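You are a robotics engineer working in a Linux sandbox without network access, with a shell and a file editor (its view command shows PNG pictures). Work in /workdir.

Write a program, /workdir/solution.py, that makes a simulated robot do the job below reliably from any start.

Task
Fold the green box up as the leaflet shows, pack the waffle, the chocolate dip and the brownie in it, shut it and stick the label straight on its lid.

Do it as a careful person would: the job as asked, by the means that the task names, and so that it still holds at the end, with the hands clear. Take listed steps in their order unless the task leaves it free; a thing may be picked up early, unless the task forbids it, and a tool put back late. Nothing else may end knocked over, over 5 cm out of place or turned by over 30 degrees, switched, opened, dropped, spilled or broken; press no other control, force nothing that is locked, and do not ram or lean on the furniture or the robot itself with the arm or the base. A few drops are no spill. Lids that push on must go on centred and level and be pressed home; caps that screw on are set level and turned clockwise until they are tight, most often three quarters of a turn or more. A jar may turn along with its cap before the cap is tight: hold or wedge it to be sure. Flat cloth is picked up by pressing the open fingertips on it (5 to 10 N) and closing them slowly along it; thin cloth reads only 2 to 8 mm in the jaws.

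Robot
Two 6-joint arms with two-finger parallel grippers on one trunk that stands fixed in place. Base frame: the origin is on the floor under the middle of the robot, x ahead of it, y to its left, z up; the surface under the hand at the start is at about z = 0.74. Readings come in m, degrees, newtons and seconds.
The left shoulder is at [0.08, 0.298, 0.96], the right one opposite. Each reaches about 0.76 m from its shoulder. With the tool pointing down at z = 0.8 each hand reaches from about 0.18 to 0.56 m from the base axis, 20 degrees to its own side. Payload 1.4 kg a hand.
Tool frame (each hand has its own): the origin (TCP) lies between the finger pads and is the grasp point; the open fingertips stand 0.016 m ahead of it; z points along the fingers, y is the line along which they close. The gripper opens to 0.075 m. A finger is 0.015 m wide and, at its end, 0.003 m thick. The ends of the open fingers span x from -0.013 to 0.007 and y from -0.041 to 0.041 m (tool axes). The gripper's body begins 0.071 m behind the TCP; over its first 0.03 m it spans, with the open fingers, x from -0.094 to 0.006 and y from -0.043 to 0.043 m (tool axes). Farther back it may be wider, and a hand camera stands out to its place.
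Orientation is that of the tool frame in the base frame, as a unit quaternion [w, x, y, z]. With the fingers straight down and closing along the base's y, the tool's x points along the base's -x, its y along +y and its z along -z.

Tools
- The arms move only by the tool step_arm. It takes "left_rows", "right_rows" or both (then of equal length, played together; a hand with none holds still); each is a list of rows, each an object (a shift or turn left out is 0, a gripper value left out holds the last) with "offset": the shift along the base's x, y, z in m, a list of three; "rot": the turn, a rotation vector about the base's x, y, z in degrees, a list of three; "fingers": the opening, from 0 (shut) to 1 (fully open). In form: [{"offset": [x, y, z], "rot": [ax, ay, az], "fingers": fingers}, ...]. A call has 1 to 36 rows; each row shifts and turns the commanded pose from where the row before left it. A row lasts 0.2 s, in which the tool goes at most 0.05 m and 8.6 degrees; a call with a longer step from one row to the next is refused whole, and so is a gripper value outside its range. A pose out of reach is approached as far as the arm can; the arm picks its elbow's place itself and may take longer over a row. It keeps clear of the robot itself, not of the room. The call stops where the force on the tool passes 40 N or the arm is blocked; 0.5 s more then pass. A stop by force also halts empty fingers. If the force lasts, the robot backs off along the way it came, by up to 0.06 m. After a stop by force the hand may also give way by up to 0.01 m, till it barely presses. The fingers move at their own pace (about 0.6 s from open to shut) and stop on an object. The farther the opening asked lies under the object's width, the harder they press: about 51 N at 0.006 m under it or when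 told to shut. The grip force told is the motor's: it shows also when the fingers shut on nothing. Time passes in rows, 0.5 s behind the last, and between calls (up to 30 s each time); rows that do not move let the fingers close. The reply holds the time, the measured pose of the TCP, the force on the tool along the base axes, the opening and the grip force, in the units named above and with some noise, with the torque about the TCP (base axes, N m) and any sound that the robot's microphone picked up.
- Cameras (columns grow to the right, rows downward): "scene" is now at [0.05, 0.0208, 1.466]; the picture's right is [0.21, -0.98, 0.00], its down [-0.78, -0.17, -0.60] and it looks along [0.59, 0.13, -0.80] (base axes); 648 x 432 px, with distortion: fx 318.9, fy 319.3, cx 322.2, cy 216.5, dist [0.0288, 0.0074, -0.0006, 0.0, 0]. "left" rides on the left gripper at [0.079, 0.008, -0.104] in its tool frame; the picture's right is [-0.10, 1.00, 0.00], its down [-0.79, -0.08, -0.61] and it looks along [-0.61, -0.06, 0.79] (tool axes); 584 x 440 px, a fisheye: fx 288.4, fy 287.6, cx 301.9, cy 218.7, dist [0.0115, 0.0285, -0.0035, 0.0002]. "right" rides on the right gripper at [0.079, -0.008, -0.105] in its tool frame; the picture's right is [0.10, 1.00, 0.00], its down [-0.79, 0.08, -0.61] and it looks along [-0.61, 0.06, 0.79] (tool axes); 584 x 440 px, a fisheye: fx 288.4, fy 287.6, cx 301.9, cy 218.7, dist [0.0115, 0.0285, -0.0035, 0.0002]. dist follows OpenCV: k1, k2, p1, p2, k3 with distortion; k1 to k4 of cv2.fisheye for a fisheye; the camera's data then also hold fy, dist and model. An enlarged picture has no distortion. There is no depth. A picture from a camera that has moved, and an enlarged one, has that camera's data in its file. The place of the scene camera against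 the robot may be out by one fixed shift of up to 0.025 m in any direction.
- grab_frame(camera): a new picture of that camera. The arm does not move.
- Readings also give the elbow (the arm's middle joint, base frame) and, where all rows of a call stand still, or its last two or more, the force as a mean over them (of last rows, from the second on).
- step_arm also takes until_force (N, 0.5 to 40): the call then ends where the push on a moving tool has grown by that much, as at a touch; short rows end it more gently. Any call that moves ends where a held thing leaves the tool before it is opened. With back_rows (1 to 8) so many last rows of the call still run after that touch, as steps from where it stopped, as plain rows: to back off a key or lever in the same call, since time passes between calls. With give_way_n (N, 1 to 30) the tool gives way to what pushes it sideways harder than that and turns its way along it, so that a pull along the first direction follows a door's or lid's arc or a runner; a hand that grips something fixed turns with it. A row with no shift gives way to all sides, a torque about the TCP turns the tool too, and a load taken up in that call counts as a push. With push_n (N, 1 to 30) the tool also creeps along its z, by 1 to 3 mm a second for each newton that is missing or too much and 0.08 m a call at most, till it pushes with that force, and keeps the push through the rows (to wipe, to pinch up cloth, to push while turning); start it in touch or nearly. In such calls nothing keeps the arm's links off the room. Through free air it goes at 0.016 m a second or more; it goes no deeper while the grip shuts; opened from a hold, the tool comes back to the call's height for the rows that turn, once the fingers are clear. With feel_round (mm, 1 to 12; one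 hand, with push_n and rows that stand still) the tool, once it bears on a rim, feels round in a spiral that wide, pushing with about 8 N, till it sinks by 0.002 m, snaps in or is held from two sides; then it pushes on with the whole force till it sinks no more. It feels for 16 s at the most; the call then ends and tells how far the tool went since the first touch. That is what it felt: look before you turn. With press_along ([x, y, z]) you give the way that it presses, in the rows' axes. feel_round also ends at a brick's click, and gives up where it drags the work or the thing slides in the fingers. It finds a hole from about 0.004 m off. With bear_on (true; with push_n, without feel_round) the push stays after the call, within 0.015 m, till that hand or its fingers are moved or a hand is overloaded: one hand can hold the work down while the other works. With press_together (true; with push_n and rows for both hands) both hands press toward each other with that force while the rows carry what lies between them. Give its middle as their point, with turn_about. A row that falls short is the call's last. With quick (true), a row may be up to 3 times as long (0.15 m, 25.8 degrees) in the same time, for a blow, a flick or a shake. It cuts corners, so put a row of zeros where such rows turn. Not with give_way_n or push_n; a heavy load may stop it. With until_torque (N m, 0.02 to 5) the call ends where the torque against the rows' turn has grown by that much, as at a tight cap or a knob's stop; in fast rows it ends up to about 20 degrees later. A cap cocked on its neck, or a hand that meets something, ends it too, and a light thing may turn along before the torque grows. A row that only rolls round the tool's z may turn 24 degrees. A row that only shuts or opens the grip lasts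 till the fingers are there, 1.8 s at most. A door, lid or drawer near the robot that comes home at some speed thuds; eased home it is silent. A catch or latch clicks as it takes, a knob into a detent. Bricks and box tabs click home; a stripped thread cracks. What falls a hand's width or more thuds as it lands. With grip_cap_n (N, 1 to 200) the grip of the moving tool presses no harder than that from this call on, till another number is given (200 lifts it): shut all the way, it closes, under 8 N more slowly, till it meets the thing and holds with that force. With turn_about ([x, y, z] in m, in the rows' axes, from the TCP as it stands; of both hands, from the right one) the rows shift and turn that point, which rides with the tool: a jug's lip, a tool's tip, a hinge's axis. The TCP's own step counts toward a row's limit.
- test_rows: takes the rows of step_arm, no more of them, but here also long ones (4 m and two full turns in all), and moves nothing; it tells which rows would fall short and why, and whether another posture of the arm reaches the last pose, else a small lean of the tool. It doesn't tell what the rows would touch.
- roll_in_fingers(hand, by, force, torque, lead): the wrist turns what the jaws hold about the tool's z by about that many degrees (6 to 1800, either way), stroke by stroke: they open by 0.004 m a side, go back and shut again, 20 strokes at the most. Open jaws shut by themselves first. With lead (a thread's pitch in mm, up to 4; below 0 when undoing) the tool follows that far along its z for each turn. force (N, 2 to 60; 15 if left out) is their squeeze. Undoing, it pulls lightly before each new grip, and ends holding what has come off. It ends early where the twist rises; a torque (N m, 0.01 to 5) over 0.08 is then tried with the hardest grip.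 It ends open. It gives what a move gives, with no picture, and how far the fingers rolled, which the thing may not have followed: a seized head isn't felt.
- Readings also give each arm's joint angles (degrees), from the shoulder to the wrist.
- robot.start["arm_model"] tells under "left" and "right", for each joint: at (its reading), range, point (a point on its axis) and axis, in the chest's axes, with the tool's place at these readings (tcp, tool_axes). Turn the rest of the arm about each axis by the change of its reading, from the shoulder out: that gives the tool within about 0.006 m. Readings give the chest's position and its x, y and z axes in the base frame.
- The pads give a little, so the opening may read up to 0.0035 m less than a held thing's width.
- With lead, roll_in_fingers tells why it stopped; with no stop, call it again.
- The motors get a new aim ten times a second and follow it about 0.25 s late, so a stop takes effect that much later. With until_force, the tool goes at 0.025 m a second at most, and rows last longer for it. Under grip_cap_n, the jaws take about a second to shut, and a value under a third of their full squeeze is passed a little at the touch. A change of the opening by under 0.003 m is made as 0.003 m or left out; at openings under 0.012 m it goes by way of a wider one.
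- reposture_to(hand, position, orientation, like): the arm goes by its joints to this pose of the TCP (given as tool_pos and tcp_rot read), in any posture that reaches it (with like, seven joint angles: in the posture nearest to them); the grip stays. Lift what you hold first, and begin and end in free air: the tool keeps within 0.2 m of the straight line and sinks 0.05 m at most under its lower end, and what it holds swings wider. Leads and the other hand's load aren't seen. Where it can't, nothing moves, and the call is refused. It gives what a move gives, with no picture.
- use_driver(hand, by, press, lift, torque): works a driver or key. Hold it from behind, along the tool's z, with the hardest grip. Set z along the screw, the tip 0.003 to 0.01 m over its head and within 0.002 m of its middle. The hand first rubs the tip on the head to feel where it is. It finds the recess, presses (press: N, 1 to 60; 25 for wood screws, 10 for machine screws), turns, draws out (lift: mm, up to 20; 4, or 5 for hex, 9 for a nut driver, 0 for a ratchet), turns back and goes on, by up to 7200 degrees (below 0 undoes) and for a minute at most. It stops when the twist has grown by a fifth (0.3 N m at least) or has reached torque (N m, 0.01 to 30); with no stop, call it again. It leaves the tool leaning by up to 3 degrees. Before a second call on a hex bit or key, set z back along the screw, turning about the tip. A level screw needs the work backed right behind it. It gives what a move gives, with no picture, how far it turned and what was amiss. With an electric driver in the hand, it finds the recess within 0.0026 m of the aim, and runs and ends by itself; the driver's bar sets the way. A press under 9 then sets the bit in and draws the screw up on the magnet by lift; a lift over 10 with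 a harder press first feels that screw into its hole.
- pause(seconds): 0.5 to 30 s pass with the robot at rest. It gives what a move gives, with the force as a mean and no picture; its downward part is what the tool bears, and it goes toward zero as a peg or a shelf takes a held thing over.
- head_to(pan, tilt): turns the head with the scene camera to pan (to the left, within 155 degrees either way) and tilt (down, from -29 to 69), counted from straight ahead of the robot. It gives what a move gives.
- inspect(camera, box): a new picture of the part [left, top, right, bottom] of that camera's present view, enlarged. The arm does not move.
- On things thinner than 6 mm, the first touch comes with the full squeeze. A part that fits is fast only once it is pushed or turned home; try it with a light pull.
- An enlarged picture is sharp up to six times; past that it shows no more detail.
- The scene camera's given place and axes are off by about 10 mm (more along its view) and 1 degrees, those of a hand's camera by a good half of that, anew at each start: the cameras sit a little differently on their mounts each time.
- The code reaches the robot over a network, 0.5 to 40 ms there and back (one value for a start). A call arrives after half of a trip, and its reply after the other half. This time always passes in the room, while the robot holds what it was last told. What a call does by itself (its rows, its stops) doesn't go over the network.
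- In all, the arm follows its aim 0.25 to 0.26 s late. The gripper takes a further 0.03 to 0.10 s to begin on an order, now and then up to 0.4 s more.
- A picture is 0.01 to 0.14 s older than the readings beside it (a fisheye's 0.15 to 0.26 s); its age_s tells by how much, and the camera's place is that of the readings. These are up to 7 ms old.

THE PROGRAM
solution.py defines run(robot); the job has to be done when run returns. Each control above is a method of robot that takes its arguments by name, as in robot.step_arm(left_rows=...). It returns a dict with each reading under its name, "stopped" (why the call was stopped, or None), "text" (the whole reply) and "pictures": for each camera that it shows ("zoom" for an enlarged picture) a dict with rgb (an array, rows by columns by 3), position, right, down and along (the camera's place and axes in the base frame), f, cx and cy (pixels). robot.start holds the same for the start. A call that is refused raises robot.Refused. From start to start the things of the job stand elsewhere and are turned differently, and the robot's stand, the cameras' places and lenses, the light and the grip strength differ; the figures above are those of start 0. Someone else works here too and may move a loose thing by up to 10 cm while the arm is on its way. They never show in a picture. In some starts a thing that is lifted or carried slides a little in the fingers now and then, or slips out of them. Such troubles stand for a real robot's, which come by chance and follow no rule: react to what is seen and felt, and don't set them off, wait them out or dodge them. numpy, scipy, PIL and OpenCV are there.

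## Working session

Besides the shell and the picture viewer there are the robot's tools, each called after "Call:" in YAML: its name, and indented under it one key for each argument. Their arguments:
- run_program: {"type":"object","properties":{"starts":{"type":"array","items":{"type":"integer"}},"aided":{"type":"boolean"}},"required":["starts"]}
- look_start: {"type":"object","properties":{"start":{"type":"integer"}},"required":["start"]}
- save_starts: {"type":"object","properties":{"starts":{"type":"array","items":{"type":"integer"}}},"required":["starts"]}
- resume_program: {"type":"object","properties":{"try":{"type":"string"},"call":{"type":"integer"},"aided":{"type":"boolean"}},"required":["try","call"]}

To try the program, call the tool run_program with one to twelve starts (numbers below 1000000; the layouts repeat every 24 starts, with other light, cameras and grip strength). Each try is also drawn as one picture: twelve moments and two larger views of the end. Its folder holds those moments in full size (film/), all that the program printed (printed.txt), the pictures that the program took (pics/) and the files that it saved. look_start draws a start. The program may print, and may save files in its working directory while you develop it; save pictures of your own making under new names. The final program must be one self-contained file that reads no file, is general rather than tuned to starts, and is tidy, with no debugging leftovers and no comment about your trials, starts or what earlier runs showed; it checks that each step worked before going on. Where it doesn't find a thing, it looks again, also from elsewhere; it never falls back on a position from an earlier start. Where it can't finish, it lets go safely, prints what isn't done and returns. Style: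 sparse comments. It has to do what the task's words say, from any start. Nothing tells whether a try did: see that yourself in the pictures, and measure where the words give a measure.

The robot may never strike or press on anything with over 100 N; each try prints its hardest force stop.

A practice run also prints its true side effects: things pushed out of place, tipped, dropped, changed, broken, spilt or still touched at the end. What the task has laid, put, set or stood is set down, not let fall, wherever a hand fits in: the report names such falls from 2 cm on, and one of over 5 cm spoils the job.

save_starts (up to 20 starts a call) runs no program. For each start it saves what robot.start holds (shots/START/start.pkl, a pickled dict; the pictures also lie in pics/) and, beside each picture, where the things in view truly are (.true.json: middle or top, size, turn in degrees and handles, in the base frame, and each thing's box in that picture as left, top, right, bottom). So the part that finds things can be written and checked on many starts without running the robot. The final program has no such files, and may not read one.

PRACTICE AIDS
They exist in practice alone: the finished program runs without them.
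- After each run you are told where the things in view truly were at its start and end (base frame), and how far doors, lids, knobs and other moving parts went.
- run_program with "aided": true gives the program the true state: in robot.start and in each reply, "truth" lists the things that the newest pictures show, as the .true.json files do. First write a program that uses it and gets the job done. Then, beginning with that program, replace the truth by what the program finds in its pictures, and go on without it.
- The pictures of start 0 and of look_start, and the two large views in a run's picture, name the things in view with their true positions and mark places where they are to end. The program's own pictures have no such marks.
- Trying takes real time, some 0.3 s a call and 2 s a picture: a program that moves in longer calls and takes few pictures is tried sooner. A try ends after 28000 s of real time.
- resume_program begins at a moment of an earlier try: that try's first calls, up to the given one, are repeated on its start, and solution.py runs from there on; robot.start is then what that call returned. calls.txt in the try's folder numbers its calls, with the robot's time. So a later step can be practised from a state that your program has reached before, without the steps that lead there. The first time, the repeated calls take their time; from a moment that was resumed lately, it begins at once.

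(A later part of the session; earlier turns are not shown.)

```bash
cd /workdir && wc -l src/*.py exp/aid.py && ls runs | tail -20
```

```text
  141 src/00_head.py
  142 src/10_model.py
  309 src/20_arm.py
  127 src/30_calib.py
  101 src/50_job.py
   55 src/55_slide.py
  156 src/56_food.py
   68 src/57_layout.py
  231 src/60_fold.py
  116 src/70_lid.py
   76 src/75_label.py
  129 src/80_main.py
   55 exp/aid.py
 1706 total
067_start15
068_start0
069_start0
069_start13
069_start15
069_start4
070_start0
070_start13
070_start19
070_start2
070_start4
070_start6
070_start9
071_start0
071_start13
071_start19
071_start2
071_start4
071_start6
071_start9
```

```bash
cd /workdir && cat src/00_head.py src/10_model.py src/20_arm.py
```

```text
import re
from itertools import chain, islice

import numpy as np
import cv2
from scipy.ndimage import map_coordinates
from scipy.optimize import least_squares
from scipy.spatial.transform import Rotation

HANDS = ("left", "right")
TABLE = 0.74


# ---------------------------------------------------------------- geometry

def unit(v):
    v = np.asarray(v, float)
    return v / (np.linalg.norm(v) + 1e-12)


def expm(w):
    return cv2.Rodrigues(np.asarray(w, float))[0]


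def logm(R):
    return Rotation.from_matrix(R).as_rotvec()


def rx(deg):
    return expm([np.radians(deg), 0, 0])


def ry(deg):
    return expm([0, np.radians(deg), 0])


def rz(deg):
    return expm([0, 0, np.radians(deg)])


def pose(p=(0, 0, 0), R=None):
    T = np.eye(4)
    T[:3, 3] = p
    if R is not None:
        T[:3, :3] = R
    return T


def inv(T):
    return pose(-T[:3, :3].T @ T[:3, 3], T[:3, :3].T)


def apply(T, P):
    return np.asarray(P, float) @ T[:3, :3].T + T[:3, 3]


def hinge(point, axis, rad):
    R = expm(np.asarray(axis, float) * rad)
    return pose(point - R @ point, R)


def blend(A, B, s):
    turn = logm(B[:3, :3] @ A[:3, :3].T)
    return pose(A[:3, 3] + s * (B[:3, 3] - A[:3, 3]), expm(s * turn) @ A[:3, :3])


def gap(A, B):
    return np.linalg.norm(B[:3, 3] - A[:3, 3]), np.degrees(np.linalg.norm(logm(B[:3, :3] @ A[:3, :3].T)))


def polar(degrees, radius):
    return radius * np.cos(np.radians(degrees)), radius * np.sin(np.radians(degrees))


def tan(degrees):
    return np.tan(np.radians(degrees))


def wrap(deg):
    return (deg + 180.0) % 360.0 - 180.0


def read_pose(reply, hand):
    w, x, y, z = reply[hand + "_tcp_rot"]
    return pose(reply[hand + "_tool_pos"], Rotation.from_quat([x, y, z, w]).as_matrix())


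DOWN = np.diag([-1.0, 1.0, -1.0])
REAL_JOINTS = [0, 1, 3, 4, 5, 6]


def read_joints(reply, hand):
    return np.radians(np.array(reply[hand + "_joint angles"], float)[REAL_JOINTS])


class Chain:
    """Kinematics of one arm, in the base frame."""

    def __init__(self, start, hand):
        m = start["arm_model"][hand]
        chest = pose(start["chest position"], np.array(start["chest axes"], float).T)
        self.zero = np.radians(np.array(m["at"], float)[REAL_JOINTS])
        self.low, self.high = np.radians(np.array(m["range"], float)[REAL_JOINTS]).T
        self.points = apply(chest, np.array(m["point"], float)[REAL_JOINTS])
        self.axes = np.array([chest[:3, :3] @ unit(a) for a in np.array(m["axis"], float)[REAL_JOINTS]])
        R = Rotation.from_matrix(np.array(m["tool_axes"], float).T).as_matrix()
        self.home = chest @ pose(m["tcp"], R)

    def frames(self, q):
        T, points, axes = np.eye(4), np.zeros((6, 3)), np.zeros((6, 3))
        for i in range(6):
            points[i] = T[:3, :3] @ self.points[i] + T[:3, 3]
            axes[i] = T[:3, :3] @ self.axes[i]
            T = T @ hinge(self.points[i], self.axes[i], q[i] - self.zero[i])
        return T @ self.home, points, axes

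    def fk(self, q):
        return self.frames(q)[0]

    def jacobian(self, q):
        T, points, axes = self.frames(q)
        return T, np.vstack([np.cross(axes, T[:3, 3] - points).T, axes.T])

    def ik(self, goal, q, margin=(0.0, 0.0), stiff=0.15):
        low, high = self.low + margin[0], self.high - margin[1]
        q = np.array(q, float)
        weight = np.array([1, 1, 1, stiff, stiff, stiff])
        for _ in range(40):
            T, J = self.jacobian(q)
            e = np.r_[goal[:3, 3] - T[:3, 3], logm(goal[:3, :3] @ T[:3, :3].T)] * weight
            J = J * weight[:, None]
            for _ in range(3):
                dq = np.linalg.solve(J.T @ J + 2e-5 * np.eye(6), J.T @ e)
                stuck = ((q <= low) & (dq < 0)) | ((q >= high) & (dq > 0))
                if not stuck.any():
                    break
                J[:, stuck] = 0
            before, q = q, np.clip(q + dq * min(1.0, 0.35 / (np.abs(dq).max() + 1e-9)), low, high)
            if np.abs(q - before).max() < 5e-5:
                break
        return q, np.abs(e).max()
# ---------------------------------------------------------------- the box
# Box frame: origin in the middle of its floor, x to its right, y toward the lid, z up.

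def mirrored(points, sx=1, sy=1):
    return [(sx * x, sy * y) for x, y in points][::sx * sy]


def box_panels():
    """name: (parent, point on the crease, axis of folding, outline), in mm on the flat blank."""
    ear = [(100, 65), (152.5, 65), (156.3, 68.8), (156.3, 110.7), (131, 125), (100, 127)]
    wing = [(92.2, 132.7), (101.5, 133.7), (110.5, 137.5), (120.3, 144.3), (131.5, 155.5), (143, 171),
            (150.3, 182.5), (150.3, 221.5), (92.2, 242.5)]
    corner = [(87, 249.1), (87, 289), (85, 297.5), (79.5, 305.5), (73.5, 309.2), (65, 311)]
    notch = [(-11, -129.3), (-9.5, -123.6), (-5.5, -119.6), (0, -118.1), (5.5, -119.6), (9.5, -123.6), (11, -129.3)]

    def rect(x0, x1, y0, y1):
        return [(x0, y0), (x1, y0), (x1, y1), (x0, y1)]

    panels = {
        "floor": (None, (0, 0), (1, 0), rect(-103.3, 103.3, -61.6, 61.6)),
        "front": ("floor", (0, -61.6), (-1, 0), [(-100, -129.3)] + notch + [(100, -129.3), (100, -61.6), (-100, -61.6)]),
        "back": ("floor", (0, 61.6), (1, 0), rect(-100, 100, 61.6, 129.7)),
        "lid": ("back", (0, 129.7), (1, 0), rect(-92.2, 92.2, 129.7, 249.1)),
        "tuck": ("lid", (0, 249.1), (1, 0), corner + mirrored(corner, -1)),
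    }
    for s, side in ((-1, "L"), (1, "R")):
        axis = (0, -s)
        panels["fear" + side] = ("front", (100 * s, 0), axis, mirrored(ear, s, -1))
        panels["bear" + side] = ("back", (100 * s, 0), axis, mirrored(ear, s))
        panels["wing" + side] = ("lid", (92.2 * s, 0), axis, mirrored(wing, s))
        panels["outer" + side] = ("floor", (103.3 * s, 0), axis, mirrored(rect(103.3, 171.3, -62.7, 62.7), s))
        panels["top" + side] = ("outer" + side, (171.3 * s, 0), axis, mirrored(rect(171.3, 178.1, -58.2, 58.2), s))
        panels["inner" + side] = ("top" + side, (178.1 * s, 0), axis,
                                  mirrored([(178.1, -58.2), (242.5, -55.5), (242.5, 55.5), (178.1, 58.2)], s))
    return {name: (parent, np.array([*point, 0]) / 1000, np.array([*axis, 0.0]),
                   np.array([(x, y, 0) for x, y in outline]) / 1000)
            for name, (parent, point, axis, outline) in panels.items()}


PANELS = box_panels()
CREASES = [name for name in PANELS if name != "floor"]
CARD = 0.0016


def panel_poses(T, angles):
    poses = {}
    for name, (parent, point, axis, _) in PANELS.items():
        poses[name] = T if parent is None else poses[parent] @ hinge(point, axis, np.radians(angles.get(name, 0.0)))
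    return poses


def inside(outline, P):
    x, y = P[:, 0, None], P[:, 1, None]
    a, b = outline, np.roll(outline, -1, 0)
    dy = np.where(b[:, 1] == a[:, 1], 1e-12, b[:, 1] - a[:, 1])
    crossing = ((a[:, 1] > y) != (b[:, 1] > y)) & (x < a[:, 0] + (y - a[:, 1]) * (b[:, 0] - a[:, 0]) / dy)
    return crossing.sum(1) % 2 == 1


def edge_samples(step=0.005):
    """Points along every panel's outline: place, direction, panel, and whether it is a cut edge."""
    points, tangents, owners = [], [], []
    for k, (_, _, _, outline) in enumerate(PANELS.values()):
        for a, b in zip(outline, np.roll(outline, -1, 0)):
            n = int(round(np.linalg.norm(b - a) / step))
            for i in range(n):
                points.append(a + (b - a) * (i + 0.5) / n)
                tangents.append(unit(b - a))
                owners.append(k)
    points, tangents = np.array(points), np.array(tangents)
    outward = np.cross(tangents, [0, 0, 1.0])
    cut = ~np.any([inside(p[3], points + 0.001 * outward) for p in PANELS.values()], 0)
    open_edge = ~np.any([inside(p[3], points + 0.006 * outward) for p in PANELS.values()], 0)
    return points, tangents, outward, np.array(owners), cut, open_edge


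EDGE_POINT, EDGE_ALONG, EDGE_OUT, EDGE_OWNER, EDGE_CUT, EDGE_OPEN = edge_samples()


# ---------------------------------------------------------------- cameras

class View:
    """A picture with its camera; T maps camera axes (right, down, along) to the base frame."""

    def __init__(self, picture):
        self.rgb = np.asarray(picture["rgb"])
        R = np.array([picture["right"], picture["down"], picture["along"]], float).T
        self.T = pose(picture["position"], Rotation.from_matrix(R).as_matrix())
        self.f = np.array([picture["f"], picture.get("fy", picture["f"])], float)
        self.c = np.array([picture["cx"], picture["cy"]], float)
        self.model = picture.get("model")
        self.dist = np.array(picture.get("dist", np.zeros(5)), float)
        self.size = np.array(self.rgb.shape[1::-1])
        self.smooth = cv2.GaussianBlur(self.rgb.astype(np.float32), (0, 0), 0.7)
        r, g, b = np.moveaxis(self.smooth, -1, 0)
        self.light = (r + g + b) / 3
        self.green = g - (r + b) / 2
        self.greenness = np.minimum(g - r, 1.6 * (g - b)) / (g + 12)

    def project(self, P, T=None):
        T = self.T if T is None else T
        d = (np.asarray(P, float) - T[:3, 3]) @ T[:3, :3]
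        k = self.dist
        if self.model == "fisheye":
            r = np.hypot(d[..., 0], d[..., 1]) + 1e-12
            t = np.minimum(np.arctan2(r, d[..., 2]), 1.7)
            m = d[..., :2] * (t * (1 + t**2 * (k[0] + t**2 * (k[1] + t**2 * (k[2] + t**2 * k[3])))) / r)[..., None]
        else:
            m = d[..., :2] / np.maximum(d[..., 2:], 1e-3)
            if self.model:
                x, y = m[..., 0], m[..., 1]
                r2 = np.minimum(x * x + y * y, 3.0)
                s = 1 + r2 * (k[0] + r2 * (k[1] + r2 * k[4]))
                m = np.stack([x * s + 2 * k[2] * x * y + k[3] * (r2 + 2 * x * x),
                              y * s + k[2] * (r2 + 2 * y * y) + 2 * k[3] * x * y], -1)
        return m * self.f + self.c

    def rays(self, pixels):
        m = ((np.asarray(pixels, float) - self.c) / self.f).reshape(-1, 1, 2)
        if self.model == "fisheye":
            m = cv2.fisheye.undistortPoints(m, np.eye(3), self.dist[:4])
        elif self.model:
            m = cv2.undistortPoints(m, np.eye(3), self.dist)
        d = np.c_[m.reshape(-1, 2), np.ones(len(m))] @ self.T[:3, :3].T
        return d / np.linalg.norm(d, axis=1, keepdims=True)

    def on_plane(self, pixels, z):
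        d = self.rays(pixels)
        return self.T[:3, 3] + d * ((z - self.T[2, 3]) / np.minimum(d[:, 2], -1e-3))[:, None]

    def within(self, pixels, border=3):
        ok = np.all((pixels > border) & (pixels < self.size - 1 - border), -1)
        if self.model == "fisheye":
            ok &= np.linalg.norm((pixels - self.c) / self.f, axis=-1) < 1.02
        return ok

    def sample(self, layer, pixels):
        return map_coordinates(layer, [pixels[..., 1], pixels[..., 0]], order=1, mode="nearest")


def nudge(T, x):
    return pose(T[:3, 3] + x[:3], expm(x[3:6]) @ T[:3, :3])
# ---------------------------------------------------------------- arms

class Trouble(Exception):
    pass


FRICTION = np.radians([0.15, 1.1, 0.85, 0.6, 0.65, 0.55])
PLAY = np.radians([-0.12, -0.06, 0.02, -0.05, -0.14, -0.2])
SAG = np.radians([0.0, 0.04, 0.05, 0.5, 0.1, 0.04])
SOFTNESS = 1 / np.array([80.0, 80.0, 80.0, 10.5, 10.5, 10.5])
OPEN = 0.075
TIP = np.array([0.0, 0.0, 0.016])
HAND = np.array([(x, y * s, z) for s in (-1, 1) for x, y, z in (
    (0, 40, 16), (7, 58, -60), (-94, 43, -71), (-94, 43, -101), (94, 22, -92), (94, 22, -120))]) / 1000
# Balls that stand for the hand: place in the tool frame, then the radius kept from the trunk and from the other arm.
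BALLS = np.array([(0, 0, 0, -58, 17), (3, 38, 12, -54, 5), (3, -38, 12, -54, 5), (-45, 0, -86, 1, 15),
                  (-85, 35, -86, -31, 16), (-85, -35, -86, -31, 16), (0, 35, -86, -33, 8), (0, -35, -86, -33, 8),
                  (79, 0, -104, -39, 14), (-44, 0, -140, -35, 31), (40, 0, -120, -53, 10),
                  (0, 0, 0, -25, 34), (0, 0, 0, -19, 46), (0, 0, 0, -5, 51)]) / 1000


def beyond(a, b):
    return np.hypot(np.maximum(a, 0), np.maximum(b, 0)) + np.minimum(np.maximum(a, b), 0)


class Arm:
    """One arm: what it was told, where its motors are, and where the tool then truly is."""

    def __init__(self, start, hand):
        self.hand = hand
        self.side = -1 if hand == "left" else 1
        self.chain = Chain(start, hand)
        self.told = read_pose(start, hand)
        self.q = read_joints(start, hand)
        self.aim = self.q.copy()
        self.way = np.zeros(6)
        self.trim = np.zeros(6)
        self.load = np.zeros(3)
        self.contact = TIP
        self.strain = np.zeros(6)
        self.offsets = np.zeros(6)
        self.base = np.eye(4)
        self.mount = inv(self.told) @ View(start["pictures"][hand]).T
        self.goal = self.true_pose(self.q)
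        self.read(start)

    def read(self, reply):
        self.q = self.chain.ik(read_pose(reply, self.hand), read_joints(reply, self.hand))[0]
        self.force = np.array(reply[self.hand + "_wrist_force"], float)
        self.width = reply[self.hand + "_grip_width"]

    def gravity(self, q):
        T, P, A = self.chain.frames(q)
        links = [((P[1] + P[2]) / 2, 1.5), ((P[2] + P[3]) / 2, 1.0), ((P[3] + P[4]) / 2, 0.45),
                 ((P[4] + P[5]) / 2, 0.4), (apply(T, [-0.04, 0, -0.09]), 0.75)]
        places = np.array([p for p, _ in links])
        weights = 9.81 * np.array([m for _, m in links])
        torque = np.zeros(6)
        for i in range(1, 6):
            lever = weights[i - 1:] @ (places[i - 1:] - P[i])
            torque[i] = A[i, 1] * lever[0] - A[i, 0] * lever[1]
        return torque

    def flex(self, q, way):
        return SAG * (self.gravity(q) - self.strain) + PLAY * way

    def true_pose(self, q):
        return self.base @ self.chain.fk(q + self.offsets + self.flex(q, self.way))

    @property
    def T(self):
        return self.true_pose(self.q)

    @property
    def lag(self):
        return apply(self.goal, TIP) - apply(self.T, TIP)

    def solve(self, T, q):
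        """Motor angles that put the tool at T, and by how much they miss it."""
        goal = inv(self.base) @ T
        for _ in range(2):
            shift = self.offsets + SAG * self.gravity(q)
            q, miss = self.chain.ik(goal, q + shift, (-0.06, -0.06))
            q = q - shift
        over = np.maximum(self.chain.low + 0.02 - q, q - self.chain.high + 0.02).max()
        return np.clip(q, self.chain.low, self.chain.high), max(miss, 0.15 * over)

    def command(self):
        q = self.aim + (FRICTION - PLAY) * self.way + self.trim + (SOFTNESS + SAG) * self.strain
        return self.chain.fk(np.clip(q, self.chain.low, self.chain.high))

    def step_to(self, T, load, ease=2.0):
        """The command that brings the tool to T and has it push there with the force `load`."""
        q, miss = self.solve(T, self.aim)
        if miss > 0.001:
            q = self.nearest(T, self.aim, 0.35)
            d, a = gap(self.true_pose(q), T)
            if d > 0.012 or a > 20:
                raise Trouble("a place is out of the %s arm's reach" % self.hand)
        strain = self.chain.jacobian(q)[1].T @ np.r_[load, np.cross(T[:3, :3] @ self.contact, load)]
        change = q - self.aim + 0.5 * SOFTNESS * (strain - self.strain)
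        self.way = np.clip(self.way + np.clip(change / np.radians(0.1), -ease, ease), -1, 1)
        self.trim *= np.exp(-np.abs(q - self.aim) / np.radians(8))
        self.aim, self.goal, self.load, self.strain = q, T, load, strain
        return self.command()

    def correct(self):
        """Shift the command so that joints stuck short of their aim get there."""
        error = self.aim - PLAY * self.way + SAG * self.strain - self.q
        off = np.abs(error) > np.radians([0.08, 0.08, 0.08, 0.2, 0.2, 0.4])
        turning = off & (error * self.way < 0.5 * np.abs(error))
        self.trim = np.clip(self.trim + np.where(off, error, 0) * np.where(turning, 0.0, 1.0), -0.03, 0.03)
        self.trim = np.where(turning, 0.5 * self.trim - 0.15 * FRICTION * np.sign(error), self.trim)
        self.way = np.where(off, np.sign(error), self.way)
        return self.command()

    def eased(self, T, axis, elbow=50):
        """T, leaned about this axis through the fingertips as far as it takes to keep the elbow bent."""
        tip, start = apply(T, TIP), np.r_[self.aim[0], 0.9, 1.3, 0.7, self.aim[4:]]
        for lean in range(0, 40, 2):
            leaned = hinge(tip, axis, np.radians(lean)) @ T
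            q, miss = self.solve(leaned, start)
            if miss < 0.001 and q[2] > np.radians(elbow):
                break
        return leaned

    def nearest(self, T, q, shy=1.0):
        """Motor angles well inside their ranges that bring the tool to T's place, turned as nearly like it as can be."""
        margin = shy * np.radians([[3, 3, 22, 4, 4, 3], [3, 3, 4, 4, 4, 3]])
        shift = self.offsets + SAG * self.gravity(q)
        return self.chain.ik(inv(self.base) @ T, q + shift, margin, 0.03)[0] - shift

    def route(self, stops):
        """Poses along straight lines through free air, bent where the joints can't follow them."""
        path, q, A = [], self.aim, self.goal
        for B in stops:
            last, turns = self.nearest(B, self.posture(B)), [q]
            for T in line(A, B, 0.04, 7.0):
                turns.append(self.nearest(T, turns[-1]))
            if np.abs(turns[-1] - last).max() > 0.2 or np.abs(np.diff(turns, axis=0)).max() > 0.35:
                turns = np.linspace(q, last, int(np.abs(last - q).max() / 0.1) + 2)
            path += [self.true_pose(each) for each in turns[1:]]
            q, A = turns[-1], path[-1]
        return path

    def posture(self, T):
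        """A first guess at the joints for T."""
        x, y, _ = T[:3, 3] - 0.15 * T[:3, 2] - self.chain.points[0]
        turn = np.arctan2(y, x)
        out, across = rz(np.degrees(turn))[:, :2].T @ T[:3, 2]
        q = np.r_[self.side * turn, 0.7, 1.5, 0.9 - np.arctan2(out, -T[2, 2]), np.arccos(self.side * across), 0]
        R = self.chain.fk(q)[:3, :3].T @ T[:3, :3]
        q[5] = self.side * np.arctan2(R[1, 0], R[0, 0])
        return self.chain.ik(T, np.clip(q, self.chain.low, self.chain.high))[0]

    def balls(self, q):
        T, P, _ = self.chain.frames(q)
        return np.r_[apply(T, BALLS[:-3, :3]), P[3:5], [(3 * P[3] + P[2]) / 4]]

    def comfort(self, T, q=None):
        """Joints for T, and the least room (degrees or mm) to the joints' ends, the trunk and the table."""
        q, miss = self.solve(T, self.posture(T) if q is None else q)
        if miss > 0.001:
            return q, -10 - 1000 * miss
        x, y, z = self.balls(q).T
        trunk = np.minimum(beyond(x - 0.224, z - 0.911), beyond(np.hypot(x - 0.065, np.abs(y) - 0.3) - 0.118, z - 1.064))
        joints = np.degrees(np.minimum(q - self.chain.low, self.chain.high - q)) - [0, 0, 25, 0, 12, 0]
        return q, min(joints.min(), 1000 * (trunk - BALLS[:, 3]).min() - 10, 1000 * (z[-3:].min() - TABLE) - 45,
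                      1000 * (apply(T, HAND[np.abs(HAND[:, 2]) > 0.05])[:, 2].min() - TABLE) - 3)

    def restart(self, reply):
        """After a stop the robot aims at where the arm is."""
        self.told, self.aim = read_pose(reply, self.hand), self.q.copy()
        self.way, self.trim, self.strain, self.load = np.zeros(6), np.zeros(6), np.zeros(6), np.zeros(3)
        self.goal = self.T

    def reaches(self, poses, q=None):
        q = self.aim if q is None else q
        for T in poses:
            q, miss = self.solve(T, q)
            if miss > 0.001:
                return None
        return q


def line(A, B, step=0.03, turn=6.0):
    d, a = gap(A, B)
    n = int(max(1, np.ceil(d / step), np.ceil(a / turn)))
    return [blend(A, B, (i + 1) / n) for i in range(n)]


def through(A, poses, step=0.03, turn=6.0):
    path = []
    for B in poses:
        path += line(A, B, step, turn)
        A = B
    return path


def shifted(T, d):
    return pose(T[:3, 3] + d, T[:3, :3])


def raised(T, dz):
    return shifted(T, [0, 0, dz])


def lifted(T, clear):
    """T, raised till all of the hand is this high over the table."""
    return raised(T, max(0.0, TABLE + clear - apply(T, HAND)[:, 2].min()))


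SHORTFALL = re.compile(r"(left|right) hand out of reach.*?\(row (\d+):.*?short by ([\d.]+) m and ([\d.]+) deg")


def as_row(A, B, fingers):
    row = {"offset": (B[:3, 3] - A[:3, 3]).tolist(), "rot": np.degrees(logm(B[:3, :3] @ A[:3, :3].T)).tolist()}
    return row if fingers is None else {**row, "fingers": float(fingers)}


class Rig:
    """The robot: plays paths of true tool poses on either or both arms."""

    def __init__(self, robot):
        self.robot = robot
        self.left, self.right = self.arms = [Arm(robot.start, hand) for hand in HANDS]
        self.reply = robot.start
        self.clicks = 0

    def other(self, arm):
        return self.right if arm is self.left else self.left

    def take(self, reply):
        self.reply = reply
        self.clicks += sum(row.count("click") for row in reply["text"].splitlines() if row.startswith("heard"))
        for arm in self.arms:
            arm.read(reply)

    def send(self, commands, **options):
        """commands: {arm: [(commanded pose, fingers), ...]}, all equally long. False if the robot stopped or fell short."""
        tracks = {arm: [(arm.told, None)] for arm in commands}
        for stage in zip(*commands.values()):
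            gaps = [gap(track[-1][0], T) for track, (T, _) in zip(tracks.values(), stage)]
            n = int(max(max(1, np.ceil(d / 0.049), np.ceil(a / 8.4)) for d, a in gaps))
            for track, (T, fingers) in zip(tracks.values(), stage):
                track += [(blend(track[-1][0], T, (i + 1) / n), fingers) for i in range(n)]
        total = len(track) - 1
        count = min(total, 36)
        self.take(self.robot.step_arm(**{arm.hand + "_rows": [as_row(A, *b) for (A, _), b in zip(track, track[1:count + 1])]
                                         for arm, track in tracks.items()}, **options))
        if self.reply["stopped"]:
            holding = {arm: (arm.goal, arm.load) for arm in self.arms if arm not in commands}
            for arm in self.arms:
                arm.restart(self.reply)
            for arm, (T, load) in holding.items():
                self.play({arm: [T] * 3}, loads={arm: load})
            return False
        short = {hand: (int(row), 1000 * float(d) + float(a)) for hand, row, d, a in SHORTFALL.findall(self.reply["text"])}
        count = min([count] + [row for row, _ in short.values()])
        for arm, track in tracks.items():
            before, arm.told = track[count - 1][0], track[count][0]
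            if arm.hand in short:
                arm.told = blend(arm.told, before, min(1.0, short[arm.hand][1] / (gap(before, arm.told) @ np.array([1000, 1]) + 0.01)))
        if count < total:
            return self.send({arm: track[count + 1:] for arm, track in tracks.items()}, **options)
        return not short

    def play(self, paths, fingers=None, loads={}, ease=2.0, **options):
        """paths: {arm: [true poses]}, one pose a row; the shorter one waits at its end. Loads change evenly."""
        n = max(len(p) for p in paths.values())
        commands, before = {}, [dict(vars(arm)) for arm in self.arms]
        for arm in {*paths, *loads}:
            path = list(paths.get(arm, [arm.goal]))
            path += path[-1:] * (n - len(path))
            f = fingers.get(arm) if isinstance(fingers, dict) else fingers if arm in paths else None
            ramp = np.linspace(arm.load, np.asarray(loads.get(arm, arm.load), float), n + 1)[1:]
            try:
                steps = [arm.step_to(T, load, ease) for T, load in zip(path, ramp)]
            except Trouble:
                for each, state in zip(self.arms, before):
                    vars(each).update(state)
                raise
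            commands[arm] = list(zip(steps, f if np.ndim(f) else [f] * n))
        return self.send(commands, **options)

    def bear(self, loads, rows=4):
        return self.play({arm: [arm.goal] * rows for arm in loads}, loads=loads)

    def settle(self, arms, tolerance=0.001, tries=4):
        for _ in range(tries):
            late = [arm for arm in arms if gap(arm.T, arm.goal)[0] > tolerance]
            if not late:
                break
            self.send({arm: [(arm.correct(), None)] * 2 for arm in late})

    def go(self, goals, fingers=None, step=0.035, turn=6.5, tolerance=None, **options):
        """goals: {arm: pose or list of poses}, joined by straight lines."""
        paths = {arm: through(arm.goal, g if isinstance(g, list) else [g], step, turn) for arm, g in goals.items()}
        done = self.play(paths, fingers, **options)
        if done and tolerance:
            self.settle(list(goals), tolerance)
        return done

    def grip(self, arm, fingers, **options):
        for _ in range(3):
            before = arm.width
            self.send({arm: [(arm.told, fingers)] * 3}, **options)
            if abs(arm.width - before) < 0.002 or abs(arm.width - fingers * OPEN) < 0.004:
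                break
```

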